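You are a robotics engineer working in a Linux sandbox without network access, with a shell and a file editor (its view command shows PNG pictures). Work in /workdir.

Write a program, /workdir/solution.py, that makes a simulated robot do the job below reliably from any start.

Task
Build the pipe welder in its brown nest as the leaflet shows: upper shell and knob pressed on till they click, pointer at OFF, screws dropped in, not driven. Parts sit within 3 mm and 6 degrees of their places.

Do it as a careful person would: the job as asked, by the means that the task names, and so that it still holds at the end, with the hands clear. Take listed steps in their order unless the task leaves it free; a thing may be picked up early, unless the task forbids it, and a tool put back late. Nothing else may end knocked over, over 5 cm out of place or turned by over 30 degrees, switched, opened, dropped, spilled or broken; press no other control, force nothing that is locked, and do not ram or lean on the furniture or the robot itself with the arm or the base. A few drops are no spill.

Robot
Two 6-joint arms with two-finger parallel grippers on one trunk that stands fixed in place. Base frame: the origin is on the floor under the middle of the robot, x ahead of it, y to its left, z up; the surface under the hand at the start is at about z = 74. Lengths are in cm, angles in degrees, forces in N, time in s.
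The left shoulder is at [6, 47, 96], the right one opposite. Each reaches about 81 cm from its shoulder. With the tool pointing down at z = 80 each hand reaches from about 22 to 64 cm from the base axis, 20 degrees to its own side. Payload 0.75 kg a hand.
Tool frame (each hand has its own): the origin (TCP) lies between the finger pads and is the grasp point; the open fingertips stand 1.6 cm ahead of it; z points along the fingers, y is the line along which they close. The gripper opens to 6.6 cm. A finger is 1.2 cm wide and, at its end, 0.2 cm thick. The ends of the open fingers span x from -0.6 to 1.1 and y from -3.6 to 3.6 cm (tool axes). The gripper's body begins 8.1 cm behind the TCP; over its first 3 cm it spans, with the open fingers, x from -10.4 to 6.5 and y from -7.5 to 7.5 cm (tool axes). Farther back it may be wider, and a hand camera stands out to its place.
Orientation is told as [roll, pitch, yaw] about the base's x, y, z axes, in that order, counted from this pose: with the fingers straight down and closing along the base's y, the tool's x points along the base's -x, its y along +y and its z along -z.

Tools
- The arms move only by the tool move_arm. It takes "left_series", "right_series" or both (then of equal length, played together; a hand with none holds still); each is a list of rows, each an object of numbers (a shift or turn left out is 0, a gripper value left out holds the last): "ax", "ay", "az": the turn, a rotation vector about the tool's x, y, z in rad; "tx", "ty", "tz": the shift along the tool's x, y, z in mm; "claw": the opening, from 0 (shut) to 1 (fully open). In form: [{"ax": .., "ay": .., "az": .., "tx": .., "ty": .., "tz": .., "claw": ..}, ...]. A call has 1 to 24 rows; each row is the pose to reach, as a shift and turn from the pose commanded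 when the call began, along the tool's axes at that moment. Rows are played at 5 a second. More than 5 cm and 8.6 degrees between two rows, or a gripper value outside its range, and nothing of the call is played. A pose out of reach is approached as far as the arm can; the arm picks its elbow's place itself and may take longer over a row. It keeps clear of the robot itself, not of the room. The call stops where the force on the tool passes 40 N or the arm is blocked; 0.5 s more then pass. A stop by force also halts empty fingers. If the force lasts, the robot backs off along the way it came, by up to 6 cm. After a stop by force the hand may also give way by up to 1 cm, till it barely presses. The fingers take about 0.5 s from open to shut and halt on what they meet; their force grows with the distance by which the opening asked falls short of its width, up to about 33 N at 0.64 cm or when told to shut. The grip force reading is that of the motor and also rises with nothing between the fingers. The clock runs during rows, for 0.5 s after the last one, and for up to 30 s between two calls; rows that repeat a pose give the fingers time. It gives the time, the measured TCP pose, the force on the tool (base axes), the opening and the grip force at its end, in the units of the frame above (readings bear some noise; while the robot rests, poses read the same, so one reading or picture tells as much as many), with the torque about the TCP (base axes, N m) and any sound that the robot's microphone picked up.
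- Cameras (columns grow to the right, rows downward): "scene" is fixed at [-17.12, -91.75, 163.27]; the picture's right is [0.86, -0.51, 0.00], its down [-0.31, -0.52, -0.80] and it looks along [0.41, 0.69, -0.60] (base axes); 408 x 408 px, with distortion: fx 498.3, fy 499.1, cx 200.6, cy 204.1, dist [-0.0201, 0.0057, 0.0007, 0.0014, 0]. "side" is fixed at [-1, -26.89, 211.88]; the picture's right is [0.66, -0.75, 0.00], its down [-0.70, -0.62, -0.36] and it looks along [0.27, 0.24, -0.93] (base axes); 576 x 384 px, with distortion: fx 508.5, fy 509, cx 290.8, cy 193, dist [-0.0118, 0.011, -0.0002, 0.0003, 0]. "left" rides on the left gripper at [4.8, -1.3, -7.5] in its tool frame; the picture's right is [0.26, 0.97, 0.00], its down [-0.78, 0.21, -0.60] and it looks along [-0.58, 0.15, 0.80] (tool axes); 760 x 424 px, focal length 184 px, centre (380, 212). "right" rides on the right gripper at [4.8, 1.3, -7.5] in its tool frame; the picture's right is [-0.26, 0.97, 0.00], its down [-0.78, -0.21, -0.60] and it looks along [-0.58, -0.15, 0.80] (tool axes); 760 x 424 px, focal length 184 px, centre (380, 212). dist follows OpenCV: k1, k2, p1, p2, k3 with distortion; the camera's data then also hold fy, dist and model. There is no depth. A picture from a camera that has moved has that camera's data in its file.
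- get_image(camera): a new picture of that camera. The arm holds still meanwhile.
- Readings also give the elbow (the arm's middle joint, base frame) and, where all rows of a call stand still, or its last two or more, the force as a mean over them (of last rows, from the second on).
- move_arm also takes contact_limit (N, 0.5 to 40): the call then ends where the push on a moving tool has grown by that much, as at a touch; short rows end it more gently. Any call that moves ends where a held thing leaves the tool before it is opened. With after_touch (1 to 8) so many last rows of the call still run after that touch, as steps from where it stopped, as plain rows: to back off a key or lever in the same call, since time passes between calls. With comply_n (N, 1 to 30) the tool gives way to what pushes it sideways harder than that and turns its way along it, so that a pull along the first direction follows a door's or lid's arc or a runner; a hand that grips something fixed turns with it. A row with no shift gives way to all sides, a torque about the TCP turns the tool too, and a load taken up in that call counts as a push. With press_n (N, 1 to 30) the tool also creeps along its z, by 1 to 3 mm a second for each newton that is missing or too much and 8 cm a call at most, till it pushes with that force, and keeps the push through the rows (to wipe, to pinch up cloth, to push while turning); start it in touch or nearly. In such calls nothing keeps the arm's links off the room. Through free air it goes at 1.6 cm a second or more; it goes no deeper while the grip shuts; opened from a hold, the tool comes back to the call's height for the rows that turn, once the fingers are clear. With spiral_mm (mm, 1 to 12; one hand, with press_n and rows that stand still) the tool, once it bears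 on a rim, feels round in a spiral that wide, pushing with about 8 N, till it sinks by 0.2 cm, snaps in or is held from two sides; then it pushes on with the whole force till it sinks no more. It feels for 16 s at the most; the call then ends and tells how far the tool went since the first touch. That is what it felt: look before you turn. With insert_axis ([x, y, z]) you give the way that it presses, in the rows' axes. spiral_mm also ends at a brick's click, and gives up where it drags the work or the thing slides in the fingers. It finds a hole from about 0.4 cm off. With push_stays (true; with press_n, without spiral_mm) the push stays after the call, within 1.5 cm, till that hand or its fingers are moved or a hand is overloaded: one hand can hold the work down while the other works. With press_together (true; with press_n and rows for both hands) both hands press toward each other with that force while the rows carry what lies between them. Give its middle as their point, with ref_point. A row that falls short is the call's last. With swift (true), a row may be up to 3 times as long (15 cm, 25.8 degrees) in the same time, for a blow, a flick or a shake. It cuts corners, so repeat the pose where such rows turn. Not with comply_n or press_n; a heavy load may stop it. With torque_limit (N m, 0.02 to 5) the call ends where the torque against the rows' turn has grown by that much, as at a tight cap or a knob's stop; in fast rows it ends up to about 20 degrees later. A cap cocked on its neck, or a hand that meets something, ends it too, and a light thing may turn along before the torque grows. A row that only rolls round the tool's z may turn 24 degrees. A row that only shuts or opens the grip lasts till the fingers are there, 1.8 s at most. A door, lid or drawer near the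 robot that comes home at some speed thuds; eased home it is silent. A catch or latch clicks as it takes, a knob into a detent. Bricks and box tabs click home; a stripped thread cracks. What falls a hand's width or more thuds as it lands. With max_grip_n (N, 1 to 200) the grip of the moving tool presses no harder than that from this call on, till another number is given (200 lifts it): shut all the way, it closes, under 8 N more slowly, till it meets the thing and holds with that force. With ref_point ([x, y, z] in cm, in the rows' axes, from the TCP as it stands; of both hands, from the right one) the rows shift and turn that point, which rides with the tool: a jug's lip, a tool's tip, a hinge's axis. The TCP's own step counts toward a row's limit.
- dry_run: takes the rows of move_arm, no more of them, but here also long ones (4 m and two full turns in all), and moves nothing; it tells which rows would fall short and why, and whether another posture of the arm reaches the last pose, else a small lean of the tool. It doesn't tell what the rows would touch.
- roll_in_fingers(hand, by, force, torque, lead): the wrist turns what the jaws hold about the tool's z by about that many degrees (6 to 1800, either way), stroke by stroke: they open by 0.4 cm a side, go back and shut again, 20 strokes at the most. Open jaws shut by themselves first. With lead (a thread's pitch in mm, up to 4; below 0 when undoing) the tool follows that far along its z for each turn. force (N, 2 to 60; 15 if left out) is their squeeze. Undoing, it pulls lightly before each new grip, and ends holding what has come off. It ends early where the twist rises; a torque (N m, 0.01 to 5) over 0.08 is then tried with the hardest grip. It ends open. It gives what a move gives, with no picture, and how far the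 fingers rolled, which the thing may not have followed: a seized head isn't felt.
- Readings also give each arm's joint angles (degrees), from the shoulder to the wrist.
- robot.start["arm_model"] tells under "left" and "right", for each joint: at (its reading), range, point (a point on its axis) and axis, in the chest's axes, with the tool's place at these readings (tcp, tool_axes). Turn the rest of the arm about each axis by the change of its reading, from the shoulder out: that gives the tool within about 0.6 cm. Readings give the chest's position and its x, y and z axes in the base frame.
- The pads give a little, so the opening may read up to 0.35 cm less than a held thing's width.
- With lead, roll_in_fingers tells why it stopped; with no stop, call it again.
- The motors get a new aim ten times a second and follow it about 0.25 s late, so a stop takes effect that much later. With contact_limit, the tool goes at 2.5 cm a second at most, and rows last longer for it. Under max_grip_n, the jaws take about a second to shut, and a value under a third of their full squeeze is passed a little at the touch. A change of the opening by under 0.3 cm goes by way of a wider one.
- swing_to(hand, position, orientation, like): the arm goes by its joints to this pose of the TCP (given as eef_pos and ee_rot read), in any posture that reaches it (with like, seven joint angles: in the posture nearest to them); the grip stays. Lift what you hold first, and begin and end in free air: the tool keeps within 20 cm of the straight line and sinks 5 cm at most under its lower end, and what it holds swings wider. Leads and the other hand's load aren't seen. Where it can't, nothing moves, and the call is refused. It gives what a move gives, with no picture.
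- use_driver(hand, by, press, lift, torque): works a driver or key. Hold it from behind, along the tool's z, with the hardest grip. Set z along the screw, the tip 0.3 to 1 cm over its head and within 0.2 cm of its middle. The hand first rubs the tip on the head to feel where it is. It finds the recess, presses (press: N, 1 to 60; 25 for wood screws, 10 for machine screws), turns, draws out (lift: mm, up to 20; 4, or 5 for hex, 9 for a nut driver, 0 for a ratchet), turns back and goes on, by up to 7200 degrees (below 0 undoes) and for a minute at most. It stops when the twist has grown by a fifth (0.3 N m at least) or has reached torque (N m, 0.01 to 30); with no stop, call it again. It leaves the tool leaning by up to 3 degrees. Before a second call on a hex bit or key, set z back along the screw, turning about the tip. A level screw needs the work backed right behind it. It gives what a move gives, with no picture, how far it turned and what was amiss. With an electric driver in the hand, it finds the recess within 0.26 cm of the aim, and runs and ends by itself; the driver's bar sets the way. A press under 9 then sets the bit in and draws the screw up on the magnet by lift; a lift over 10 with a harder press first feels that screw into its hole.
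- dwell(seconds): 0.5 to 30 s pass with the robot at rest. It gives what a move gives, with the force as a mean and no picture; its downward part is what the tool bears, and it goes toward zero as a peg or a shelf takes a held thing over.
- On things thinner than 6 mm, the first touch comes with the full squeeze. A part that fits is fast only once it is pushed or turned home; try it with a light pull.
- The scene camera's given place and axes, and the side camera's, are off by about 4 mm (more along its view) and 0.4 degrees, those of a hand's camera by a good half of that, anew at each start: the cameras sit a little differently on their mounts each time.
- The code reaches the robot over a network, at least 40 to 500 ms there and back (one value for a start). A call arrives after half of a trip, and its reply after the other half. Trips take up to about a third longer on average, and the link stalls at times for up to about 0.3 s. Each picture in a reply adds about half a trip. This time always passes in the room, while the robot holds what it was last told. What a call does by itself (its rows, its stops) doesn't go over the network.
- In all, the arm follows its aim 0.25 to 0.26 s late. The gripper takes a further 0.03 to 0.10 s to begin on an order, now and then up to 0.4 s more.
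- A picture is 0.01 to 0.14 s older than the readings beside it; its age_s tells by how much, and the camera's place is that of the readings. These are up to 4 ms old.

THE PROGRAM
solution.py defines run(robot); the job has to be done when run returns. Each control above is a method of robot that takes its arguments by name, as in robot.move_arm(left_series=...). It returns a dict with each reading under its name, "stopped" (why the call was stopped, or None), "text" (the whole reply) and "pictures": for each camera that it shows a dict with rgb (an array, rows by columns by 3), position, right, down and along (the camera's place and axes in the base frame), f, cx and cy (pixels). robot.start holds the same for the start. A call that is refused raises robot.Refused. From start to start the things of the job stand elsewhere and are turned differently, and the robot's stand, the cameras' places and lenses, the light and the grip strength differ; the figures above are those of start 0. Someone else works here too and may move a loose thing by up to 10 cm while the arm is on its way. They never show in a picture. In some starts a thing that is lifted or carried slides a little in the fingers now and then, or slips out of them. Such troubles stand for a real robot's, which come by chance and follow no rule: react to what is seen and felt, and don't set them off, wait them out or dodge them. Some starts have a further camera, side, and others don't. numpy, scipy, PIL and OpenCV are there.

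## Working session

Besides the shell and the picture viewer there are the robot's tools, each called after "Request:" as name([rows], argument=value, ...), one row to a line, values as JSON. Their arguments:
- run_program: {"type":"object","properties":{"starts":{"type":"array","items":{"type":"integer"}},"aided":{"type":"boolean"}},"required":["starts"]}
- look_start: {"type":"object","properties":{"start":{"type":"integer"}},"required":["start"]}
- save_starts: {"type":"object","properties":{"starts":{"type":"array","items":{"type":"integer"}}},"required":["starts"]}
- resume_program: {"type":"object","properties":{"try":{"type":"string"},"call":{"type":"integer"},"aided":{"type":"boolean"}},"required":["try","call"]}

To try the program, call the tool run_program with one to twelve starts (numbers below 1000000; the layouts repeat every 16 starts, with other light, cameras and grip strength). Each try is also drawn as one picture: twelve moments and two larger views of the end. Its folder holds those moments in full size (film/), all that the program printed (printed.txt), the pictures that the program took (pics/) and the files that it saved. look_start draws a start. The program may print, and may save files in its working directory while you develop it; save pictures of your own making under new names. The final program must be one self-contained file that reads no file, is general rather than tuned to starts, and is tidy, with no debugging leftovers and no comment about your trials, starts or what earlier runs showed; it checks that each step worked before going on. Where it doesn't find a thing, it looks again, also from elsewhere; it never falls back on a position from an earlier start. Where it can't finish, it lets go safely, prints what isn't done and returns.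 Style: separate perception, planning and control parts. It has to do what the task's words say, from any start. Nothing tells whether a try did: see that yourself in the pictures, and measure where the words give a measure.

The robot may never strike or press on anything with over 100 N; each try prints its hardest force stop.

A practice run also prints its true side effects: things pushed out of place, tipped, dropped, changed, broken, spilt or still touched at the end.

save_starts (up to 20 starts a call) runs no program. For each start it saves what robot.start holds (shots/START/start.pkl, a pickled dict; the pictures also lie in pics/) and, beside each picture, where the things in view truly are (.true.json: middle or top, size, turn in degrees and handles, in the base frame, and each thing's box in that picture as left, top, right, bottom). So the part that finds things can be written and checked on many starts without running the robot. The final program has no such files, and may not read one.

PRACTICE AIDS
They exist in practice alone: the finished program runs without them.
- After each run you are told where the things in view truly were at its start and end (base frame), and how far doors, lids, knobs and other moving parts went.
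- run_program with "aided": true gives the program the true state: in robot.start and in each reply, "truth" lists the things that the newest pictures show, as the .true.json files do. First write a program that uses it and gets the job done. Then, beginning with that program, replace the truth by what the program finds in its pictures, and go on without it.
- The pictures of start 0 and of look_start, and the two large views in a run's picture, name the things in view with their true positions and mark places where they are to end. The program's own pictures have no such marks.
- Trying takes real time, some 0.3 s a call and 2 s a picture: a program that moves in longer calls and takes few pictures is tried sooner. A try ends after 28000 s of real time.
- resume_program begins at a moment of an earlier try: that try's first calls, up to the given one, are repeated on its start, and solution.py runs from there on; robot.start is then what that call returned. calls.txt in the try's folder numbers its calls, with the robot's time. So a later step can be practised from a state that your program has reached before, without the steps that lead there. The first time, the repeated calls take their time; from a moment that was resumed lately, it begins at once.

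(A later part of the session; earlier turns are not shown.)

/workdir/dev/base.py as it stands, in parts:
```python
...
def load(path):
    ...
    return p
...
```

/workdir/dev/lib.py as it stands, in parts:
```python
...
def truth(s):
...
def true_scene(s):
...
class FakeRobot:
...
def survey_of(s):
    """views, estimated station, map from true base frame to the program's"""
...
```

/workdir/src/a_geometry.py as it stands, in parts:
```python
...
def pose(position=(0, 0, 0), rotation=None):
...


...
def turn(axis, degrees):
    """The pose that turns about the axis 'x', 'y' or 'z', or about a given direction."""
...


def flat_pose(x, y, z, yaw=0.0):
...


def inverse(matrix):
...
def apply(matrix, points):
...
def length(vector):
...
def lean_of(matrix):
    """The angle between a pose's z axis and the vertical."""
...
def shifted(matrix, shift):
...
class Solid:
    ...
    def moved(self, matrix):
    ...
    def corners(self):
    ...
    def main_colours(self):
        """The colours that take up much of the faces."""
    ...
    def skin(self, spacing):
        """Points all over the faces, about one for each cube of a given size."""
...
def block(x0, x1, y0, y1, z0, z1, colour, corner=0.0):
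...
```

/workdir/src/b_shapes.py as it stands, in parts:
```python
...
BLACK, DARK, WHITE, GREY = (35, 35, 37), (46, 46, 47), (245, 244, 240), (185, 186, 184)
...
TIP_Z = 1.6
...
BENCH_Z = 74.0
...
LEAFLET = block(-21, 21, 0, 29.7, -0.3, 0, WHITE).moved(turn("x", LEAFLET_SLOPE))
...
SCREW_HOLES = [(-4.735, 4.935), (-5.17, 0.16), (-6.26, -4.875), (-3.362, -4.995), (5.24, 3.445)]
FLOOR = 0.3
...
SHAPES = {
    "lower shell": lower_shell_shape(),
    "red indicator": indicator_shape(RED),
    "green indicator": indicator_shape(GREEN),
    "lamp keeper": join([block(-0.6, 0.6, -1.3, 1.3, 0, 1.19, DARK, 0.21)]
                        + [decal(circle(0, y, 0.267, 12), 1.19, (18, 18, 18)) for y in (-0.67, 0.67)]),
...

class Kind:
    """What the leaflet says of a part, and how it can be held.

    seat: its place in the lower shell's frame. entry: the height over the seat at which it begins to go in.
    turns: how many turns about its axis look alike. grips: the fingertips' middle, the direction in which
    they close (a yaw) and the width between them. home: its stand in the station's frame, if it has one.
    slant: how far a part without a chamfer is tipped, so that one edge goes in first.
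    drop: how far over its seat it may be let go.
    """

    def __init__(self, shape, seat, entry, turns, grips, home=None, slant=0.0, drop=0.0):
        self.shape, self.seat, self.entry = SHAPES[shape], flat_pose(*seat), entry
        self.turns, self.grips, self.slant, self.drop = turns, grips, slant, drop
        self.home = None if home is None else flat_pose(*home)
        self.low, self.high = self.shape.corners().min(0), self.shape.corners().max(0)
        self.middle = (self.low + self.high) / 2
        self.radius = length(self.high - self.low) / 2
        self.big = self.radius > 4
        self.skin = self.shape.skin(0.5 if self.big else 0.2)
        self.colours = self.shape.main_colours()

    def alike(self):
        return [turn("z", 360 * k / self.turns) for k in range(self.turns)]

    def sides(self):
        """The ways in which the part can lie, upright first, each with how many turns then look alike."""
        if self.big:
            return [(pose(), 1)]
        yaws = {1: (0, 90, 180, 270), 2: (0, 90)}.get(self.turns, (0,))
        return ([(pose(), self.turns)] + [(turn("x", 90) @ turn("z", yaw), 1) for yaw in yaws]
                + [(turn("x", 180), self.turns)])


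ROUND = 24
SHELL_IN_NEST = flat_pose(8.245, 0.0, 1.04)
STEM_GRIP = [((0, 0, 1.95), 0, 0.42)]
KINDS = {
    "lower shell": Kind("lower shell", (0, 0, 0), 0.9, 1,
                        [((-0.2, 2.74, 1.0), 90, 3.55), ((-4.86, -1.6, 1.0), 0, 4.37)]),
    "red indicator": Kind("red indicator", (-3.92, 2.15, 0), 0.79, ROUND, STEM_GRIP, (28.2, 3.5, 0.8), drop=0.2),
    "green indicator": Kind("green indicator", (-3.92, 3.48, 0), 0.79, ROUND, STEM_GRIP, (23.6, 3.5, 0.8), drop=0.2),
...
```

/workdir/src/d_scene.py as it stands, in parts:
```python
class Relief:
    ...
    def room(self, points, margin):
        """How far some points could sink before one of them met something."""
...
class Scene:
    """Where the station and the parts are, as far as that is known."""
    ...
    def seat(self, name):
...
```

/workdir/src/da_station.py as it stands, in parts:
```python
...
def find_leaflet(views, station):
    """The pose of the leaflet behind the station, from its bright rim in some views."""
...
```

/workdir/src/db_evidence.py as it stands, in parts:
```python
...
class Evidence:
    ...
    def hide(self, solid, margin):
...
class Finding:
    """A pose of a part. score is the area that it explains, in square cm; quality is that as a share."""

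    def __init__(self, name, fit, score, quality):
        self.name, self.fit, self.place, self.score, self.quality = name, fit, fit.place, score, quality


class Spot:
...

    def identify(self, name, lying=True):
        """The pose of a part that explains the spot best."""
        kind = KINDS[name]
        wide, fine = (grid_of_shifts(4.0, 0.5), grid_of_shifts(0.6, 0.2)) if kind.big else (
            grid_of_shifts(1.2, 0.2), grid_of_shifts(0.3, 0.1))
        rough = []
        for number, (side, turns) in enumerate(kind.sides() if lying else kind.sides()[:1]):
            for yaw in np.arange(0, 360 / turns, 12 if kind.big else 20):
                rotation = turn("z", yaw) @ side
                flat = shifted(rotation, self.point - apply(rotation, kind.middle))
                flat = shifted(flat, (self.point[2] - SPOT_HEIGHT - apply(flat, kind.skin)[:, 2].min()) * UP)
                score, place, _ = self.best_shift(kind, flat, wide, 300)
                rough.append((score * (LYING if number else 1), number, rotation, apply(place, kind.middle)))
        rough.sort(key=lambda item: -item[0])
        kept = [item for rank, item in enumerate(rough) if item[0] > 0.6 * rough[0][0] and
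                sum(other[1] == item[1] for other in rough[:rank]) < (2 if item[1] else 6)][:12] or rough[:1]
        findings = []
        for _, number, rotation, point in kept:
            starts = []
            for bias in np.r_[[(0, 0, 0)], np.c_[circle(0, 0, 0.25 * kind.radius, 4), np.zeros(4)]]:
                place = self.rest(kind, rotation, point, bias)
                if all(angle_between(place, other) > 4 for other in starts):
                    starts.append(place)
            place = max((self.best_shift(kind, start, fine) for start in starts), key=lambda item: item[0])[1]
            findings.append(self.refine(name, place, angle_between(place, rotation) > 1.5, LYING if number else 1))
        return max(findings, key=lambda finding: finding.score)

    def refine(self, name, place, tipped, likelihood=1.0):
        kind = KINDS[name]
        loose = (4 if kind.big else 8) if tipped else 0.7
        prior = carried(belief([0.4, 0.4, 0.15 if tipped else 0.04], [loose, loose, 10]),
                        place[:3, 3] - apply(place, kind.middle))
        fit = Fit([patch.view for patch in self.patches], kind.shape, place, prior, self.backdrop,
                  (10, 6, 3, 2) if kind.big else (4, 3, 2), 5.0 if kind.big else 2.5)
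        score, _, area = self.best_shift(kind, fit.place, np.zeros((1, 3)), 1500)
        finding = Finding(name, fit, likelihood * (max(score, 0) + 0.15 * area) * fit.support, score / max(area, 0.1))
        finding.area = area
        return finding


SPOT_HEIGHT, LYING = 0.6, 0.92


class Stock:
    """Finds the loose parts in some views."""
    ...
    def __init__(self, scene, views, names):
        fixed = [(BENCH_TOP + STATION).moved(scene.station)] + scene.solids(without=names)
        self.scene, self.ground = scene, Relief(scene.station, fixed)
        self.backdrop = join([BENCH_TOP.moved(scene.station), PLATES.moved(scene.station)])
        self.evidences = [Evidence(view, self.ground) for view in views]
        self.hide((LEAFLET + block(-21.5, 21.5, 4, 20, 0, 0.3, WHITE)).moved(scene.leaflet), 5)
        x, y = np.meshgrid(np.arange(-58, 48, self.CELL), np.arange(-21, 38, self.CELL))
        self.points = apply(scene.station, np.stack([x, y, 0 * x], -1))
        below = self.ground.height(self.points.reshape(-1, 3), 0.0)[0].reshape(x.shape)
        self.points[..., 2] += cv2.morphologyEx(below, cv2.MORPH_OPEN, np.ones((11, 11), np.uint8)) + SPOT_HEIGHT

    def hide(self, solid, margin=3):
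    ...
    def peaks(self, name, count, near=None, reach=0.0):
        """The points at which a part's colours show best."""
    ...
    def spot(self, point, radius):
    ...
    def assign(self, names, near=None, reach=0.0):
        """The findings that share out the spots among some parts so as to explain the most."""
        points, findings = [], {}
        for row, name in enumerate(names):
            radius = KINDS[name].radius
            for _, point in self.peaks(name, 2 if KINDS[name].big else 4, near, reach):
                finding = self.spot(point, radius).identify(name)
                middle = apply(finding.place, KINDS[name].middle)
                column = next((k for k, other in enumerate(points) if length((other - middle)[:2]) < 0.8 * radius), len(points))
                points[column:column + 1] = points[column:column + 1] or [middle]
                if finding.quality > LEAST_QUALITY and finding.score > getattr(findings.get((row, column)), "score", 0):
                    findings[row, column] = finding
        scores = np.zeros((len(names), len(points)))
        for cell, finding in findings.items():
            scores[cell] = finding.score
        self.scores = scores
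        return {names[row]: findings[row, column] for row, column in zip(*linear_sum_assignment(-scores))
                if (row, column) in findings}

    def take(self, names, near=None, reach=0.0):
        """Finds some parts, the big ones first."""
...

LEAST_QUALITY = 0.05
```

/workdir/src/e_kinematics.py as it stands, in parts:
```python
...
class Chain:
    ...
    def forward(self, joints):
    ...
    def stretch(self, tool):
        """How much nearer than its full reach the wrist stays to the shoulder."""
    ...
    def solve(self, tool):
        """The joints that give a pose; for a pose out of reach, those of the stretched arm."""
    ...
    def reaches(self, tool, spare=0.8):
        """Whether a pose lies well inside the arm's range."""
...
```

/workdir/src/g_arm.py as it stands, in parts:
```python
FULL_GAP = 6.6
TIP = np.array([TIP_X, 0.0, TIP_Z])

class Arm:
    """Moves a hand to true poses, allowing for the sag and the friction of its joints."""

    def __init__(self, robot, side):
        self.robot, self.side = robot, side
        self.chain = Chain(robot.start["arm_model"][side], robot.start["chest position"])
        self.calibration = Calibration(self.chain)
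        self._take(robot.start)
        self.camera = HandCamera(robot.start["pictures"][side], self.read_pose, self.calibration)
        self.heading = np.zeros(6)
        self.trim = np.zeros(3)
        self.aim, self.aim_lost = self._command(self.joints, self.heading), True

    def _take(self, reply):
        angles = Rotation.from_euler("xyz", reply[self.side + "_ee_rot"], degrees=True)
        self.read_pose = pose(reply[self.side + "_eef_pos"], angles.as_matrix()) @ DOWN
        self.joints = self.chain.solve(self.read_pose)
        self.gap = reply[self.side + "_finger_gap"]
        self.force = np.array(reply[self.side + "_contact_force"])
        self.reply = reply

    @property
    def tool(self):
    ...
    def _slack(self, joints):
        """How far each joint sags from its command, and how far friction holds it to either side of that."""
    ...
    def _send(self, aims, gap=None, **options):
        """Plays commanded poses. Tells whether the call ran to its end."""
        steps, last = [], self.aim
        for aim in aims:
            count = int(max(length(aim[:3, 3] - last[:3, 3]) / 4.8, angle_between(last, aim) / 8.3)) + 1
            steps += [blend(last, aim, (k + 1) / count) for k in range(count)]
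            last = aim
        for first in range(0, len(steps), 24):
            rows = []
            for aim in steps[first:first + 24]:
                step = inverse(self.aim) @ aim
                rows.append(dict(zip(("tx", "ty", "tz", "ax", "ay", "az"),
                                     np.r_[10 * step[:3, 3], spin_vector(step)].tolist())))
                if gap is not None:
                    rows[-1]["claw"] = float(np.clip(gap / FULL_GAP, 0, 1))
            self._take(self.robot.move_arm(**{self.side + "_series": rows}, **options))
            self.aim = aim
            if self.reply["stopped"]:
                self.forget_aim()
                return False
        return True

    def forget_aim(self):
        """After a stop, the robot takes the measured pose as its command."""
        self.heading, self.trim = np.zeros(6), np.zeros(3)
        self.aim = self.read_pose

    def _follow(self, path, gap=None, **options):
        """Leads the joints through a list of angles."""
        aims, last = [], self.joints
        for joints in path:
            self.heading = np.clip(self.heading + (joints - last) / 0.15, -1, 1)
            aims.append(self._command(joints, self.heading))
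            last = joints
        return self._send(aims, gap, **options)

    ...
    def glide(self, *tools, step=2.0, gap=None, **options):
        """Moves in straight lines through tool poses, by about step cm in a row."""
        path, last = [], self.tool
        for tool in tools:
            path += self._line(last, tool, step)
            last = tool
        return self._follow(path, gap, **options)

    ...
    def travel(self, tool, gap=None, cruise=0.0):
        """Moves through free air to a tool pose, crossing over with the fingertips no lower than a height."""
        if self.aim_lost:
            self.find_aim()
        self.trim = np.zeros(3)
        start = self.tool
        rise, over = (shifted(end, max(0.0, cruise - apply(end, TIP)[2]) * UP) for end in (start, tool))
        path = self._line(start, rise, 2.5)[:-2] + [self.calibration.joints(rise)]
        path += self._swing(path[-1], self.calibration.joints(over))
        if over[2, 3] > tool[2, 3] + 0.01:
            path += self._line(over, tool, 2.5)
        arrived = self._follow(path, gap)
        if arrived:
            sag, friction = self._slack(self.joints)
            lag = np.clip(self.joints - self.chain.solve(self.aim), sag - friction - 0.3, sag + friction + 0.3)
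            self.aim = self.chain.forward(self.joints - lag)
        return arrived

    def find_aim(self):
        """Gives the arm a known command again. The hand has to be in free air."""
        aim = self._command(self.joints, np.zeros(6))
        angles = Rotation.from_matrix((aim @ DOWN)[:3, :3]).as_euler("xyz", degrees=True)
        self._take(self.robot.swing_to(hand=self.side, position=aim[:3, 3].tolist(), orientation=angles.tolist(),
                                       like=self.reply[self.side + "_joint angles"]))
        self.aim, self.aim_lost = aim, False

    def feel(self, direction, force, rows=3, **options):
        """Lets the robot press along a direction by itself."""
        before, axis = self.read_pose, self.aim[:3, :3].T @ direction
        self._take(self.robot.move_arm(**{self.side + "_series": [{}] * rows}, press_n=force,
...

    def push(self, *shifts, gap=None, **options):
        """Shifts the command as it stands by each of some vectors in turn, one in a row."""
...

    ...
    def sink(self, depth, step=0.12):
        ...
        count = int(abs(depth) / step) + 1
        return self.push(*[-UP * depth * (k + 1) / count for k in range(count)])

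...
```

```bash
cd /workdir; grep -v " look \| shell 0" runs/020_start8/log.txt | cut -c1-170 | awk '/c263/{f=1} f' | grep -v " held \| in (" | head -40; grep "held screw" runs/020_start8/log.txt | head -14 | cut -d' ' -f3-
```

```text
1192 c263 TRY screw 3 IN (-0.2 -0.3 3.1 F3) land (0.2 -0.7 -2.0 F2) (0.0 -0.8 -3.4 F2) 
1194 c265 down (-0.7 -1.0 -14.6 F3) 
1194 c265 RESULT screw 3 True 
1198 c269 rest screw 3 0.10 32 [0.7 0.4 -0.0|-0.0 0.1 0.0] #72
1198 c269 TRUTH screw 3 [-1.07 -3.95 -4.05] yaw 173 tilt 86 [73.8, 74.6] 
1198 c269 PLAN screw 4 right 0 0 True 
1204 c271 rest screw 4 0.46 33 [0.2 -0.0 0.0|0.0 0.1 -0.0] #73
1211 c275 grip screw 4 [0.17 0.03 0.08] 0.46 33.20 
1227 c285 TRY screw 4 no (0.3 -0.4 1.6 F2) land (0.3 -0.4 -0.4 F7) sweep (-1.1 1.3 -0.4 F9) raster (-0.5 -1.0 -0.6 F9) 
1239 c292 TRY screw 4 no (0.0 0.7 2.5 F3) land (-0.0 0.6 -0.8 F6) sweep (0.0 0.4 -0.8 F6) raster (0.1 0.4 -1.0 F10) 
1250 c299 TRY screw 4 no (-0.1 0.8 2.4 F3) land (0.5 0.1 -0.4 F2) (0.4 0.1 -0.6 F7) sweep (-1.3 0.9 -0.9 F8) raster (-0.0 1.0 -1.0 F8) 
1261 c306 TRY screw 4 IN (0.6 0.0 3.1 F2) land (0.3 0.0 -1.7 F3) (-0.0 0.5 -1.8 F6) sweep (0.3 -0.0 -2.0 F8) raster (-0.1 0.7 -2.6 F11) 
1273 c315 TRY screw 4 IN (-0.0 0.7 0.9 F1) land (0.3 0.1 -1.1 F2) (0.4 -0.1 -1.4 F6) sweep (-1.1 0.6 -2.5 F1) 
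1275 c317 down (-1.2 0.5 -13.3 F3) 
1276 c318 down (-1.3 0.3 -15.3 F2) 
1276 c318 RESULT screw 4 True 
1279 c322 rest screw 4 0.44 28 [-0.0 0.2 0.0|-0.0 -0.0 -0.0] #87
1279 c322 TRUTH screw 4 [-0.02 -0.02 -0.04] yaw 12 tilt 0 [76.9, 79.5] 
1279 c322 PLAN screw 5 right 0 0 True 
1283 c324 rest screw 5 0.41 32 [0.2 -0.1 0.0|0.0 0.1 -0.0] #88
1288 c327 grip screw 5 [-0.02 0.08 -0.04] 0.46 32.70 
1300 c336 TRY screw 5 IN (0.5 -0.3 1.4 F2) land (0.6 -1.8 -2.0 F2) (-0.4 -0.8 -2.9 F2) 
1302 c338 down (-0.7 -0.4 -14.5 F2) 
1302 c338 RESULT screw 5 True 
1306 c342 rest screw 5 0.45 26 [-0.1 -0.2 -0.0|0.0 -0.0 0.0] #93
1306 c342 TRUTH screw 5 [-0.08 -0.15 -0.04] yaw 5 tilt 0 [76.9, 79.6] 
held screw 1 0.81 10 [-0.0 0.0 0.0|-0.0 0.0 0.0] #49
held screw 1 0.09 7 [-2.5 0.0 0.2|-0.0 -7.0 0.0] #50
held screw 1 0.10 8 [-0.1 0.0 -0.0|-0.0 -0.1 -0.0] #52
held screw 2 0.04 6 [0.0 -0.0 0.0|0.0 0.0 -0.0] #55
held screw 2 0.07 6 [0.0 -0.0 0.0|0.0 0.0 -0.0] #56
held screw 2 0.09 6 [-0.1 0.0 -0.0|-0.1 -0.2 0.0] #58
held screw 3 0.37 12 [-0.4 0.0 -0.1|-0.1 -0.5 0.0] #61
held screw 3 0.38 11 [-0.5 0.1 0.0|-0.1 -1.0 -0.0] #62
held screw 3 0.27 14 [2.8 -0.3 -0.2|0.6 7.1 -0.0] #64
held screw 3 0.35 10 [-0.4 0.2 0.1|-0.3 -0.9 0.0] #66
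held screw 3 0.32 15 [0.1 -0.0 -0.0|0.1 0.3 -0.0] #68
held screw 3 0.17 26 [9.8 -0.0 -3.5|0.0 28.3 -0.0] #69
held screw 3 0.21 24 [-0.5 0.0 0.3|-0.1 -1.1 0.0] #71
held screw 4 0.06 14 [0.0 -0.0 -0.0|0.1 0.1 0.0] #74
```

```bash
cd /workdir; cat > dev/t_false.py <<'E'
from lib import *
LOOSE=[n for n,k in KINDS.items() if k.home is None]; out=[]
for s in map(int,sys.argv[1:]):
    V,st,M=survey_of(s); T=truth(s); sc=Scene(st); sc.leaflet=find_leaflet(V,st); ts=true_scene(s)
    K=Stock(sc,V,LOOSE)
    for n in sorted(LOOSE,key=lambda n:-KINDS[n].radius):
        for v,p in K.peaks(n,2 if KINDS[n].big else 4):
            f=K.spot(p,KINDS[n].radius).identify(n); m=apply(f.place,KINDS[n].middle); w=min(LOOSE,key=lambda o:length((apply(M,T[o]['centre'])-m)[:2])); d=length((apply(M,T[w]['centre'])-m)[:2])
            out.append((n,'true' if w==n and d<1 else 'other' if d<KINDS[w].radius+1 else 'none',f.score,f.quality,f.fit.support,f.area))
        if n=='heater unit' or n=='lower shell' or n=='upper shell': pass
        if n=='upper shell' or (KINDS[n].big and sum(KINDS[o].big for o in {x[0] for x in out[-6:]})==3):
            for o in LOOSE:
                if KINDS[o].big: K.hide(KINDS[o].shape.moved(M@ts.places[o]))
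pickle.dump(out,open('/tmp/false%s.pkl'%sys.argv[1],'wb'))
E
cd dev; (python t_false.py 0 3 6 8 9 &  python t_false.py 10 11 12 13 14 ; wait); python - <<'E'
import pickle,numpy as np
o=pickle.load(open('/tmp/false0.pkl','rb'))+pickle.load(open('/tmp/false10.pkl','rb'))
for n in dict.fromkeys(x[0] for x in o):
    l='%-15s'%n
    for k in('true','other','none'):
        a=np.array([x[2:] for x in o if x[0]==n and x[1]==k])
        if len(a): l+=' | %s %d sc %.1f-%.1f q %.2f-%.2f sup %.2f-%.2f'%(k,len(a),a[:,0].min(),a[:,0].max(),a[:,1].min(),a[:,1].max(),a[:,2].min(),a[:,2].max())+(' A %.1f'%a[:,3].mean() if k=='true' else '')
    print(l)
E
```

```text
heater unit     | true 18 sc 20.3-58.1 q 0.39-0.68 sup 0.35-0.72 A 88.6 | other 1 sc 4.0-4.0 q 0.23-0.23 sup 0.13-0.13 | none 1 sc 0.3-0.3 q 0.10-0.10 sup 0.03-0.03
upper shell     | true 10 sc 30.6-45.7 q 0.76-0.81 sup 0.48-0.62 A 70.7 | other 10 sc 10.3-38.2 q 0.60-0.70 sup 0.25-0.50
lower shell     | other 4 sc 0.3-0.8 q -0.65-0.02 sup 0.03-0.15 | none 16 sc 0.3-2.4 q -0.69-0.12 sup 0.03-0.12
dial thermostat | true 10 sc 1.7-2.5 q 0.26-0.54 sup 0.43-0.61 A 7.2 | other 27 sc 0.1-0.7 q -0.27-0.28 sup 0.07-0.44 | none 3 sc 0.1-0.4 q -0.22-0.13 sup 0.14-0.20
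pointer knob    | true 10 sc 1.2-2.5 q 0.41-0.72 sup 0.32-0.52 A 5.5 | other 27 sc 0.3-0.9 q 0.15-0.45 sup 0.17-0.37 | none 3 sc 0.2-0.3 q 0.72-0.75 sup 0.05-0.06
terminal block  | true 10 sc 1.5-2.2 q 0.30-0.51 sup 0.49-0.81 A 5.5 | other 28 sc 0.0-0.8 q -0.19-0.36 sup 0.03-0.37 | none 2 sc 0.1-0.4 q 0.04-0.18 sup 0.11-0.22
rocker switch   | true 10 sc 1.3-2.4 q 0.56-0.72 sup 0.37-0.65 A 4.3 | other 30 sc 0.4-2.0 q 0.33-0.71 sup 0.19-0.59
lamp keeper     | true 10 sc 2.0-3.3 q 0.66-0.79 sup 0.53-0.87 A 4.0 | other 29 sc 0.4-0.9 q 0.23-0.68 sup 0.20-0.42 | none 1 sc 0.2-0.2 q 0.74-0.74 sup 0.04-0.04
mains inlet     | true 10 sc 1.2-2.2 q 0.61-0.77 sup 0.38-0.65 A 3.8 | other 29 sc 0.5-2.2 q 0.39-0.75 sup 0.19-0.61 | none 1 sc 0.1-0.1 q 0.74-0.74 sup 0.04-0.04
blue capacitor  | true 10 sc 1.5-2.5 q 0.84-0.89 sup 0.48-0.77 A 3.0 | other 28 sc 0.1-0.5 q 0.03-0.38 sup 0.16-0.46 | none 2 sc 0.1-0.2 q 0.25-0.31 sup 0.09-0.12
shaft bush      | true 15 sc 0.4-1.9 q 0.51-0.86 sup 0.28-0.89 A 2.1 | other 23 sc 0.1-0.3 q 0.06-0.42 sup 0.09-0.47 | none 2 sc 0.1-0.1 q 0.21-0.80 sup 0.08-0.15
```

```bash
cd /workdir; python - <<'E'
p='src/db_evidence.py'; s=open(p).read()
s=s.replace('''    """A pose of a part. score is the area that it explains, in square cm; quality is that as a share."""

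    def __init__(self, name, fit, score, quality):
        self.name, self.fit, self.place, self.score, self.quality = name, fit, fit.place, score, quality
''','''    """A pose of a part. quality is the share of its area that its colours explain; score weighs in its edges."""

    def __init__(self, name, fit, explained, area, likelihood):
        self.name, self.fit, self.place, self.area = name, fit, fit.place, area
        self.quality = explained / max(area, 0.1)
        self.score = likelihood * (max(explained, 0) + 0.15 * area) * fit.support
        self.plausible = self.score > max(0.13 * area, 0.15 * KINDS[name].footprint)
''')
s=s.replace('''        finding = Finding(name, fit, likelihood * (max(score, 0) + 0.15 * area) * fit.support, score / max(area, 0.1))
        finding.area = area
        return finding
''','''        return Finding(name, fit, score, area, likelihood)
''')
s=s.replace('''    def identify(self, name, lying=True):''','''    def identify(self, name):''')
s=s.replace("enumerate(kind.sides() if lying else kind.sides()[:1]):","enumerate(kind.sides()):")
s=s.replace("score * (LYING if number else 1)","score * likelihood_of(side)").replace("> 1.5, LYING if number else 1))","> 1.5, likelihood_of(rotation)))")
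s=s.replace('''SPOT_HEIGHT, LYING = 0.6, 0.92
''','''SPOT_HEIGHT = 0.6


def likelihood_of(side):
    """Parts mostly stand upright, and seldom on their heads."""
    return float(np.interp(lean_of(side), (0, 90, 180), (1.0, 0.88, 0.7)))
''')
s=s.replace("if finding.quality > LEAST_QUALITY and finding.score","if finding.plausible and finding.score")
s=s.replace('''

LEAST_QUALITY = 0.05
''','').replace("        self.scores = scores\n","")
s=s.replace('''        self.hide((LEAFLET + block(-21.5, 21.5, 4, 20, 0, 0.3, WHITE)).moved(scene.leaflet), 5)
''','''        self.hide((LEAFLET + block(-21.5, 21.5, 4, 20, 0, 0.3, WHITE)).moved(scene.leaflet), 5)
        for name in scene.seated:
            self.hide(KINDS[name].shape.moved(scene.places[name]), 0) if name != "lower shell" else None
''') if False else s
open(p,'w').write(s)

p='src/b_shapes.py'; s=open(p).read()
a=s.index('class Kind:')
s=s[:a]+'''class Kind:
    """What the leaflet says of a part, and how it can be held.

    seat: its place in the lower shell's frame. entry: the height over the seat at which it begins to go in.
    turns: how many turns about its axis look alike. grips: the fingertips' middle, the direction in which
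    they close (a yaw) and the width between them. spare: grips that serve only to set it down elsewhere.
    home: its stand in the station's frame, if it has one. nose: the point that has to find the way in.
    slant: how far a part without a chamfer is tipped, so that one edge goes in first.
    drop: how far over its seat it may be let go. buttons: the points at which it is pressed till it clicks.
    """

    def __init__(self, shape, seat, entry, turns, grips, spare=(), home=None, nose=(0, 0, 0), slant=0.0, drop=0.0,
                 buttons=()):
        self.shape, self.seat, self.entry, self.turns = SHAPES[shape], flat_pose(*seat), entry, turns
        self.grips, self.spare, self.slant, self.drop, self.buttons = grips, list(spare), slant, drop, buttons
        self.home, self.nose = None if home is None else flat_pose(*home), np.array(nose, float)
        self.low, self.high = self.shape.corners().min(0), self.shape.corners().max(0)
        self.middle = (self.low + self.high) / 2
        self.radius = length(self.high - self.low) / 2
        self.footprint = 0.6 * np.sort(self.high - self.low)[1:].prod()
        self.big, self.screw = self.radius > 4, shape == "screw"
        self.skin = self.shape.skin(0.5 if self.big else 0.2)
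        self.colours = self.shape.main_colours()

    def alike(self):
        return [turn("z", 360 * k / self.turns) for k in range(self.turns)]

    def sides(self):
        """The ways in which the part can lie, upright first, each with how many turns then look alike."""
        if self.big:
            return [(pose(), 1)]
        yaws = {1: (0, 90, 180, 270), 2: (0, 90)}.get(self.turns, (0,))
        return ([(pose(), self.turns)] + [(turn("x", 90) @ turn("z", yaw), 1) for yaw in yaws]
                + [(turn("x", 180), self.turns)])


ROUND = 24
SHELL_IN_NEST = flat_pose(8.245, 0.0, 1.04)
STEM_GRIP = [((0, 0, 1.95), 0, 0.42)]
KINDS = {
    "lower shell": Kind("lower shell", (0, 0, 0), 0.9, 1,
                        [((-0.2, 2.74, 1.0), 90, 3.55), ((-4.86, -1.6, 1.0), 0, 4.37)]),
    "red indicator": Kind("red indicator", (-3.92, 2.15, 0), 0.79, ROUND, STEM_GRIP, home=(28.2, 3.5, 0.8), drop=0.2),
    "green indicator": Kind("green indicator", (-3.92, 3.48, 0), 0.79, ROUND, STEM_GRIP, home=(23.6, 3.5, 0.8), drop=0.2),
    "lamp keeper": Kind("lamp keeper", (-3.92, 2.815, 0.83), 2.0, 2, [((0, 0, 0.45), 0, 1.2)],
                        [((0, 0, 0.5), 90, 2.6)], drop=0.4),
    "mica shield": Kind("mica shield", (-5.98, 2.81, FLOOR), 1.12, 2, [((0, 0, 1.9), 0, 0.19)],
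                        [((0, 0, 1.6), 90, 3.16)], home=(34.95, 14.2, 0.6), slant=2.5, drop=0.1),
    "dial thermostat": Kind("dial thermostat", (-4.955, -2.275, FLOOR), 0.76, 1, [((0, -0.5, 0.95), 0, 1.9)],
                            [((0, -0.49, 2.6), yaw, 0.6) for yaw in range(0, 180, 30)], slant=2.5),
    "shaft bush": Kind("shaft bush", (-4.955, -2.765, 1.8), 2.65, ROUND, [((0, 0, 0.45), 0, 1.4)], drop=1.2),
    "terminal block": Kind("terminal block", (-0.64, 2.7, FLOOR), 0.65, 2,
                           [((0, 0, 1.05), 0, 1.58), ((0, 0, 1.5), 90, 2.18)], slant=3),
    "blue capacitor": Kind("blue capacitor", (1.2, 2.7, FLOOR), 0.67, 2,
                           [((0, 0, 1.3), 90, 1.76), ((0, 0, 1.45), 0, 0.76)], slant=4),
    "rocker switch": Kind("rocker switch", (3.42, 4.22, 1.2, 90), 0.66, 1,
                          [((-0.45, 0, 0.8), 90, 1.88), ((-0.15, 0, 0.8), 0, 1.82)]),
    "mains inlet": Kind("mains inlet", (6.5, 2.485, 1.2), 0.66, 1,
                        [((0.01, 0, 0.6), 0, 1.48), ((-0.3, 0, 0.8), 90, 1.88)]),
    "heater unit": Kind("heater unit", (-15.0, 2.81, 0.03), 1.26, 1, [((2.6, 0, 1.7), 90, 5.38)], nose=(8.4, 0, 0.6)),
    "upper shell": Kind("upper shell", (0, 0, 1.89), 1.0, 1,
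                        [((-0.3, 2.74, 0.45), 90, 3.55), ((-4.86, -1.6, 0.45), 0, 4.37)], nose=(-2.5, 0.5, 0), drop=0.15,
                        buttons=[(-3.3, 1.8, 1.91), (0.5, 3.2, 1.91), (-4.9, -1.0, 1.91), (-5.2, 3.0, 1.91)]),
    "pointer knob": Kind("pointer knob", (-4.955, -2.775, 3.85), 0.65, 1, [((0, 0, 1.1), 90, 0.56)]
                         + [((0, 0, 0.35), yaw, 2.6) for yaw in (0, 45, 90, 135)], buttons=[(0, 0, 1.6)]),
}
KINDS.update({"screw %d" % (number + 1): Kind("screw", hole + (1.86,), 1.95, ROUND, [((0, 0, 2.0), 0, 0.55)],
                                              home=(3.5 * (number - 2), 13.52, 0.4), drop=0.5)
              for number, hole in enumerate(SCREW_HOLES)})
'''
open(p,'w').write(s)

p='src/g_arm.py'; s=open(p).read()
s=s.replace('''class Arm:
''','''class Mishap(Exception):
    """A step can't go on as planned."""


class Arm:
''',1)
s=s.replace('''        self._take(robot.start)
''','''        self.sounds = []
        self._take(robot.start)
''')
s=s.replace('''        self.reply = reply
''','''        self.reply = reply
        self.sounds += [word for word in ("snap", "click", "pop") if word in str(reply.get("heard", ""))]
''')
s=s.replace('''        """Plays commanded poses. Tells whether the call ran to its end."""''','''        """Plays commanded poses."""''')
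s=s.replace('''                self.forget_aim()
                return False
        return True

    def forget_aim(self):
        """After a stop, the robot takes the measured pose as its command."""
        self.heading, self.trim = np.zeros(6), np.zeros(3)
        self.aim = self.read_pose
''','''                self.heading, self.trim, self.aim = np.zeros(6), np.zeros(3), self.read_pose
                self.aim_lost = True
                raise Mishap(self.reply["stopped"])
''')
s=s.replace('''        arrived = self._follow(path, gap)
        if arrived:
            sag, friction = self._slack(self.joints)
            lag = np.clip(self.joints - self.chain.solve(self.aim), sag - friction - 0.3, sag + friction + 0.3)
            self.aim = self.chain.forward(self.joints - lag)
        return arrived
''','''        self._follow(path, gap)
        sag, friction = self._slack(self.joints)
        lag = np.clip(self.joints - self.chain.solve(self.aim), sag - friction - 0.3, sag + friction + 0.3)
        self.aim = self.chain.forward(self.joints - lag)
''')
a=s.index('    def feel('); b=s.index('    def push(')
s=s[:a]+s[b:]
s=s.replace("return self._send(","self._send(").replace("return self._follow(","self._follow(").replace("return self.push(","self.push(")
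s=s.replace('''        self._take(self.robot.swing_to(hand=self.side, position=aim[:3, 3].tolist(), orientation=angles.tolist(),
                                       like=self.reply[self.side + "_joint angles"]))
        self.aim, self.aim_lost = aim, False
''','''        self.aim_lost = False
        try:
            self._take(self.robot.swing_to(hand=self.side, position=aim[:3, 3].tolist(), orientation=angles.tolist(),
                                           like=self.reply[self.side + "_joint angles"]))
            self.aim = aim
        except self.robot.Refused:
            pass
''')
open(p,'w').write(s)
E
cat > src/h_plan.py <<'E'
# ======================================================================================
# Planning: grasps, and ways to bring a part to its seat
# ======================================================================================


def finger_points(gap):
    """Points on the fingers, in the tool's frame."""
    points = []
    for rise in np.r_[np.arange(0, 2.5, 0.2), np.arange(2.5, 7.1, 0.75)]:
        inner, outer = gap / 2 + 0.102 * rise, gap / 2 + 0.2 + 0.43 * min(rise, 5.6)
        xs = np.linspace(-0.13 - 0.365 * rise, 0.84 + (0.2 if rise < 5 else 0.3) * rise, 5 + int(rise))
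        points += [(x, sign * y, TIP_Z - rise) for x in xs for y in (inner, outer) for sign in (-1, 1)]
    return np.array(points)


BODY_POINTS = np.array([(x, y, z) for z in (-8.1, -11.1, -15.0) for x, half in (
    (-10.4, 3.0), (-8.0, 3.0), (-5.5, 3.0), (-3.0, 7.5), (0.0, 7.5), (3.0, 7.5), (4.8, 3.5), (6.5, 3.5))
                        for y in np.linspace(-half, half, 7)])
BODY_GUARD = np.array([(9.1, 0, -9), (-6, 0, -9)] + [(x, side * y, -9) for side in (-1, 1)
                                                     for x, y in ((0, 10.7), (7, 7.5), (-4.5, 7.5))])
STAND_EDGE = 15.2
BENCH_EDGE = -19.0
LEANS = (0, 8, -8, 16, -16, 24, -24, 32, -32, 40, -38, 46, -44, 52)
OPENING, LETTING_GO = 0.9, 0.36
DETOUR = 20.0


class Grasp:
    """A way to hold a part: hand is the tool's pose in the part's frame."""

    def __init__(self, cost, point, yaw, width, lean, back, spare):
        self.cost, self.point, self.width, self.lean, self.spare = cost, np.array(point, float), width, lean, spare
        self.hand = pose(point) @ turn("z", yaw - 90) @ DOWN @ turn("y", -lean) @ pose(-TIP - back * UP)

    def gap(self, twist=0.0):
        """The opening with which the fingers come down."""
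        return min(self.width + OPENING + abs(twist) / 40, FULL_GAP)

    def twisted(self, place, twist):
        """The pose into which the closing fingers turn a part."""
        pivot = apply(place, self.point)
        return pose(pivot) @ turn("z", twist) @ pose(-pivot) @ place


def grasps_of(kind, upright=True):
    leans = LEANS if upright else LEANS + (90, -90, 70, -70, 110, -110, 136, -136, 128, -128, 142, -142)
    return [Grasp(3 * rank + 12 * back, point, yaw + flip, width, lean, back, rank >= len(kind.grips))
            for rank, (point, yaw, width) in enumerate(kind.grips + kind.spare) for flip in (0, 180) for lean in leans
            for back in ((0,) if upright else (0, 0.2, 0.35))]


def tool_lean(tool):
    return 180 - lean_of(tool)


class Judge:
    """Rates poses of a hand among the things on the bench. Lower is better; None means impossible."""

    def __init__(self, relief):
        self.relief = relief
        self._fingers = {}

    def fingers_room(self, tool, gap, margin):
        gap = round(gap, 1)
        if gap not in self._fingers:
            self._fingers[gap] = finger_points(gap)
        return self.relief.room(apply(tool, self._fingers[gap]), margin)

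    def reach(self, arm, tool, lift):
        chain = arm.chain
        if chain.stretch(tool) < -4:
            return None
        for height in (lift, 0):
            joints = arm.calibration.joints(shifted(tool, height * UP))
            read = chain.forward(joints)
            if not chain.reaches(read, 0.7) or apply(read, BODY_GUARD)[:, 0].min() < STAND_EDGE:
                return None
        return (4 * max(0.0, 2.5 - chain.stretch(read)) + 1.5 * max(0.0, joints[1] - 65)
                + 0.2 * max(0.0, abs(joints[5]) - 140) + 0.5 * max(0.0, 30 - joints[4]))

    def hand(self, arm, tool, gap, lift, sink=0.0):
        """sink: how much higher than planned the hand may let go."""
        if tool[2, 2] > -0.56 or abs(tool[2, 1]) > 0.45:
            return None
        cost = self.reach(arm, tool, lift)
        if cost is None or self.relief.room(apply(tool, BODY_POINTS), 0.6) < 0.3:
            return None
        for margin, penalty in ((0.4, 0), (0.2, 4), (0.1, 10), (0.0, 25)):
            if self.fingers_room(tool, gap, margin) + sink > 0.02:
                return cost + penalty + 40 * abs(tool[2, 1])
        return None

    def best(self, arm, hand, places, gap, lift, lean_cost, sink=0.0):
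        """The cost and the best of some poses of a part that look alike."""
        rated = []
        for place in places:
            tool = place @ hand
            cost = self.hand(arm, tool, gap, lift, sink)
            if cost is not None:
                spun = abs(arm.chain.solve(tool)[5])
                rated.append((cost + lean_cost * tool_lean(tool) + 0.01 * spun, place))
        return min(rated, key=lambda item: item[0]) if rated else (None, None)

    def vantage(self, arm, point, distance, slope, spun, gap):
        """A free pose from which the camera has a point in view; slope tells how obliquely."""
        bearing = arm.chain.bearing(point)
        options = itertools.product(range(-20, 57, 4), range(-90, 91, 15), (0, 3, 6), (0, 2, 4, 6))
        for lean, swivel, farther, outward in sorted(options, key=lambda item: np.abs(item) @ (0.1, 0.05, 0.7, 0.7)):
            tool = turn("z", bearing) @ turn("y", -lean) @ turn("z", spun + swivel) @ DOWN
            aim = [4.8 - slope * (distance + farther), 0, distance + farther - 7.5]
            tool = shifted(tool, point + [outward, 0, 0] - apply(tool, aim))
            cost = self.reach(arm, tool, 0)
            if cost is not None and cost < 3 and self.relief.room(apply(tool, BODY_POINTS), 1.5) > 1.5 and \
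                    self.fingers_room(tool, gap, 1.0) > 1:
                return tool
        return None

    def pressing(self, arms, point):
        """The arm and the pose with which shut fingertips best press on a point, or None."""
        rated = []
        for arm, lean in itertools.product(arms, LEANS[:9]):
            hand = Grasp(0, (0, 0, 0.5 * abs(np.sin(np.radians(lean)))), 0, 0, lean, 0, False).hand
            cost, place = self.best(arm, hand, [flat_pose(*point, yaw) for yaw in range(0, 360, 20)], 0, 3.0, 0.5, 0.2)
            if cost is not None:
                rated.append((cost, arm, place @ hand))
        return min(rated, key=lambda item: item[0])[1:] if rated else None


class Move:
    """One pick and place: the arm, the grasp, and the part's pose before and after.

    twist: how far the closing fingers turn the part.
    """

    def __init__(self, cost, arm, grasp, start, twist, goal=None, to_seat=False):
        self.cost, self.arm, self.grasp, self.start, self.twist = cost, arm, grasp, start, twist
        self.goal, self.to_seat = goal, to_seat

    def ending(self, cost, goal, to_seat):
        return Move(self.cost + cost, self.arm, self.grasp, self.start, self.twist, goal, to_seat)


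def cheapest(moves):
    return min((move for move in moves if move is not None), key=lambda move: move.cost, default=None)


class Planner:
    """Finds the next move for a part: straight to its seat, or to a free spot from which that is easier."""

    def __init__(self, scene, arms, name):
        self.scene, self.arms, self.name, self.kind = scene, arms, name, KINDS[name]
        self.judge = Judge(scene.relief(without=[name]))
        self.place = scene.places[name]
        self.grasps = grasps_of(self.kind, lean_of(self.place) < 45)
        seats = [scene.seat(name) @ twist for twist in self.kind.alike()]
        self.endings = []
        for arm, grasp in itertools.product(arms, self.grasps):
            cost, goal = self.judge.best(arm, grasp.hand, seats, grasp.width + LETTING_GO, self.kind.entry + 1.5, 0.35,
                                         min(0.3, self.kind.entry / 2))
            if cost is not None and not grasp.spare:
                self.endings.append((cost, arm, grasp, goal))
        self.endings.sort(key=lambda item: item[0] + item[2].cost)

    def pick(self, arm, grasp, place, twists=(0,)):
        for twist in twists:
            starts = [place @ alike for alike in self.kind.alike()]
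            turned = [grasp.twisted(start, twist) for start in starts] if twist else starts
            cost, best = self.judge.best(arm, grasp.hand, turned, grasp.gap(twist), 3.0, 0.2)
            if cost is not None:
                start = next(start for start, other in zip(starts, turned) if other is best)
                return Move(cost + grasp.cost + abs(twist), arm, grasp, start, twist)
        return None

    def picks(self, place, count, twists=(0,)):
        moves = [self.pick(arm, grasp, place, twists) for arm, grasp in itertools.product(self.arms, self.grasps)]
        return sorted(filter(None, moves), key=lambda move: move.cost)[:count]

    def put(self, picks, spots):
        """The best move that sets the part down in one of some poses."""
        rated = [(pick, self.judge.best(pick.arm, pick.grasp.hand, spots, pick.grasp.gap(), 3.0, 0.2)) for pick in picks]
        return cheapest(pick.ending(cost + DETOUR, spot, False) for pick, (cost, spot) in rated if cost is not None)

    def direct(self, place):
        best = None
        for cost, arm, grasp, goal in self.endings:
            if best is not None and cost + grasp.cost >= best.cost:
                break
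            pick = self.pick(arm, grasp, place)
            best = cheapest([best, pick and pick.ending(cost, goal, True)])
        return best

    def free_spots(self, side, near):
        """Poses of the part on one of its sides, on level ground with room round them, nearest to a point first."""
        kind, relief = self.kind, self.judge.relief
        side = shifted(side, -apply(side, kind.middle) * [1, 1, 0] - apply(side, kind.skin)[:, 2].min() * UP)
        body = np.unique(np.round(apply(side, kind.skin) * [2, 2, 0]) / 2, axis=0)
        base = body * (0.6 if kind.big else 2.0)
        grid = np.array(list(itertools.product(np.arange(-36, 39, 2.0), np.arange(-15, 12, 2.0), [0.0])))
        grid[:, 2] = relief.height(apply(self.scene.station, grid), 0.0)[0]
        for x, y, level in grid[np.argsort(np.linalg.norm(apply(self.scene.station, grid) - near, axis=1))]:
            for yaw in range(0, 360, 30) if level < 1.1 else ():
                spot = flat_pose(x, y, level, yaw)
                points, spot = apply(spot, body), self.scene.station @ spot
                if points[:, 1].min() > BENCH_EDGE + 1 and points[:, 0].max() < 40 and \
                        relief.room(apply(spot, body), 0.8 if kind.big else 1.8) > -0.1 and \
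                        relief.height(apply(spot, base), 0.0)[0].min() > level - 0.1:
                    yield spot @ side

    def detour(self, to_beat, twists=(0,)):
        """The best move to an upright pose from which the part can go to its seat."""
        picks = self.picks(self.place, None, twists)
        picks = [pick for pick in picks if abs(pick.grasp.lean) < 56][:14]
        if not picks or not self.endings:
            return None
        best, floor = None, DETOUR + picks[0].cost + self.endings[0][0]
        for count, spot in enumerate(self.free_spots(pose(), self.place[:3, 3]) if floor < to_beat else ()):
            way = 0.05 * length(spot[:3, 3] - self.place[:3, 3]) + 0.01 * count
            if floor + way + 2 >= to_beat:
                break
            move = self.put(picks, [spot])
            onward = self.direct(spot) if move is not None and move.cost + way < to_beat else None
            if onward is not None and move.cost + onward.cost + way < to_beat:
                best, to_beat = move, move.cost + onward.cost + way
        return best

    def turn_round(self):
        """A move that lays a fallen part so that it can then be stood up."""
        picks = self.picks(self.place, 30)
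        sides = [side for side, _ in self.kind.sides()[1:-1]]
        if lean_of(self.place) < 135:
            sides = [min(sides, key=lambda side: length(side[2, :3] - self.place[2, :3]))]
        if self.kind.turns == ROUND:
            sides = [side @ alike for side in sides for alike in self.kind.alike()[::2]]
        standing = [grasp for grasp in self.grasps if 36 < abs(grasp.lean) < 56]
        for side in sides if picks else ():
            handy = picks[0].arm.chain.shoulder * [1, 0.6, 0] + [32, 0, BENCH_Z]
            for spot in itertools.islice(self.free_spots(side, handy), 240):
                move = self.put(picks, [spot])
                if move is not None:
                    onward = filter(None, (self.pick(move.arm, grasp, spot) for grasp in standing))
                    upright = [shifted(turn("z", yaw), apply(spot, self.kind.middle) * [1, 1, 0]
                                       + apply(spot, self.kind.skin)[:, 2].min() * UP) for yaw in range(0, 360, 30)]
                    if self.put(list(onward), upright):
                        return move
        return None

    def next_move(self):
        direct = self.direct(self.place)
        move = self.detour(np.inf if direct is None else direct.cost) or direct
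        if move is None and lean_of(self.place) < 45:
            return self.detour(np.inf, (14, -14, 28, -28))
        return move or self.turn_round()
E
cat > dev/t_plan.py <<'E'
from lib import *
LOOSE=[n for n,k in KINDS.items() if k.home is None]
for s in map(int,sys.argv[1:]):
    V,st,M=survey_of(s); sc=true_scene(s); R=FakeRobot(s); arms=[Arm(R,h) for h in('left','right')]; o=[]
    f='/tmp/found%d.pkl'%s
    if not os.path.exists(f):
        s2=Scene(st); s2.leaflet=find_leaflet(V,st); F=Stock(s2,V,LOOSE).take(LOOSE); pickle.dump(({n:inverse(M)@x.place for n,x in F.items()},inverse(M)@s2.leaflet),open(f,'wb'))
    F,sc.leaflet=pickle.load(open(f,'rb')); T=truth(s)
    for n in LOOSE:
        if n not in F: o.append(n+' NOTFOUND'); continue
        if abs(lean_of(F[n])-T[n]['tilt'])<20: sc.places[n]=F[n]
        else: o.append('(%s side wrong)'%n[:4])
    for n in KINDS:
        w=''; t0=time.time()
        for k in range(4):
            m=Planner(sc,arms,n).next_move()
            if m is None: w+='NONE'; break
            w+='%s%d/%d%s%s'%(m.arm.side[0],m.grasp.lean,m.cost,'t%d'%m.twist if m.twist else '','' if m.to_seat else '>'); sc.places[n]=m.goal
            if m.to_seat: break
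        sc.places[n]=sc.seat(n); sc.seated.append(n); dt=time.time()-t0
        o.append((n[:3] if n[:3]!='scr' else '')+':'+w+('(%ds)'%dt if dt>5 else ''))
    print(s,*o,flush=True)
E
cd dev; (python t_plan.py 0 1 2 3 4 5 6 7 > /tmp/a.txt 2>&1 &  python t_plan.py 8 9 10 11 12 13 14 15 > /tmp/b.txt 2>&1; wait); cat /tmp/a.txt /tmp/b.txt
```

```text
0 low:l-32/19 red:r8/4 gre:r-8/9 lam:r-8/7 mic:r16/11 dia:r0/12 sha:r0/0 ter:r8/5 blu:r0/10 roc:r0/1 mai:r32/22 hea:l0/2 upp:r0/2 poi:r0/2 :l24/13 :l24/13 :l32/18 :r32/18 :r24/14
1 (lamp side wrong) low:l-38/22 red:r0/0 gre:r0/0 lam:r0/2 mic:r0/0 dia:r24/42>r0/5 sha:r0/0 ter:r0/1 blu:r90/21>r52/41 roc:r8/5 mai:r0/1 hea:l0/2 upp:r0/3 poi:r0/2 :l24/13 :l24/13 :r16/11 :r16/8 :r8/4
2 low:l-24/21 red:r0/0 gre:r0/0 lam:r0/2 mic:r0/0 dia:r0/5 sha:r0/0 ter:r0/1 blu:r-16/21 roc:r0/1 mai:r16/13 hea:l0/3 upp:r0/2 poi:r0/1 :l24/13 :l24/13 :r16/11 :r16/8 :r8/4
3 low:l0/6 red:r8/5 gre:r16/13 lam:l0/1 mic:r24/18 dia:r0/9 sha:l0/5 ter:r24/14 blu:r0/11 roc:r24/14 mai:r8/8 hea:l0/9 upp:r0/3 poi:r8/5 :l0/0 :l8/4 :l8/7 :l16/9 :l24/13
4 low:l-38/27 red:r0/0 gre:r0/0 lam:r0/1 mic:r0/2 dia:r0/5 sha:r0/0 ter:r0/0 blu:r-16/20 roc:r46/50>r0/1 mai:r0/2 hea:l16/9 upp:r0/1 poi:r0/0 :l32/17 :l32/19 :r32/18 :r24/13 :r16/8
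5 low:l0/21>r0/3 red:r0/0 gre:r0/0 lam:r0/1 mic:r0/2 dia:r0/4 sha:r0/0 ter:r0/0 blu:r0/10 roc:r0/0 mai:r0/1 hea:l16/9 upp:r0/1 poi:r0/1 :l32/17 :l32/19 :r32/18 :r24/13 :r16/8
6 low:l-24/17 red:r0/0 gre:r0/0 lam:r0/0 mic:r0/0 dia:r0/5 sha:r0/2 ter:r0/0 blu:r0/10 roc:r0/15 mai:r0/1 hea:l0/2 upp:r0/2 poi:r0/1 :l24/13 :l24/13 :r16/11 :r16/8 :r8/4
7 low:l-32/19 red:r8/4 gre:r-8/8 lam:r-8/7 mic:r16/11 dia:r-16/15 sha:r16/8 ter:r0/1 blu:r0/10 roc:r0/1 mai:r0/1 hea:l0/7 upp:r0/2 poi:r0/18 :l24/13 :l24/13 :l32/18 :r32/18 :r24/14
8 low:l0/20>r0/1 red:r0/0 gre:r0/0 lam:r0/4 mic:r0/0 dia:r-8/15 sha:r0/0 ter:r0/1 blu:r0/10 roc:r8/16 mai:r0/1 hea:l-32/21 upp:r0/4 poi:r0/0 :r16/8 :r8/4 :r0/1 :r0/0 :r0/0
9 low:l0/24>r0/1 red:r0/0 gre:r0/0 lam:r-8/5 mic:r0/0 dia:r-24/24 sha:r0/0 ter:r0/2 blu:r0/11 roc:r0/1 mai:r0/1 hea:l8/5 upp:r0/6 poi:r0/10 :r16/8 :r8/4 :r0/0 :r0/0 :r0/0
10 low:l-32/19 red:r8/4 gre:r-8/8 lam:r-32/21 mic:r16/11 dia:r0/5 sha:r-44/33 ter:r0/1 blu:r-38/38 roc:r16/26>r0/1 mai:r0/1 hea:l0/1 upp:r0/1 poi:r0/1 :l24/13 :l24/13 :l32/18 :r32/18 :r24/14
11 low:l0/22>r0/1 red:r0/0 gre:r0/0 lam:r8/5 mic:r0/0 dia:r0/5 sha:r0/0 ter:r0/4 blu:r-24/37 roc:r0/1 mai:r0/1 hea:l-16/10 upp:r0/3 poi:r-16/15 :r24/13 :r16/9 :r8/5 :r0/2 :r0/0
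12 low:l0/22>r0/1 red:r0/0 gre:r0/0 lam:r16/9 mic:r0/0 dia:r0/5 sha:r0/0 ter:r40/77t14>r0/0 blu:r0/11 roc:r0/1 mai:r-90/24>r52/30 hea:l-24/17 upp:r0/1 poi:r0/1 :r32/18 :r24/15 :r24/14 :r16/8 :r8/4
13 low:l0/4 red:r8/5 gre:r16/13 lam:r-16/11 mic:r24/18 dia:r0/9 sha:r-44/30 ter:r16/9 blu:r-44/44 roc:r8/8 mai:r16/8 hea:l0/10 upp:r0/3 poi:r8/6 :l0/0 :l8/4 :l8/7 :l16/9 :l24/13
14 low:l-24/20 red:r0/0 gre:r0/0 lam:r0/1 mic:r0/0 dia:r0/4 sha:r0/0 ter:r-8/6 blu:r0/11 roc:r0/1 mai:r0/4 hea:l0/10 upp:r0/2 poi:r0/2 :l24/13 :l24/13 :r16/11 :r16/8 :r8/4
15 low:l-8/17 red:r8/4 gre:r-8/8 lam:r16/9 mic:r16/11 dia:r-8/11 sha:r0/1 ter:r32/18 blu:r0/10 roc:r0/1 mai:r0/0 hea:l0/4 upp:r0/2 poi:r0/2 :l24/13 :l24/13 :l32/18 :r32/18 :r24/14
```

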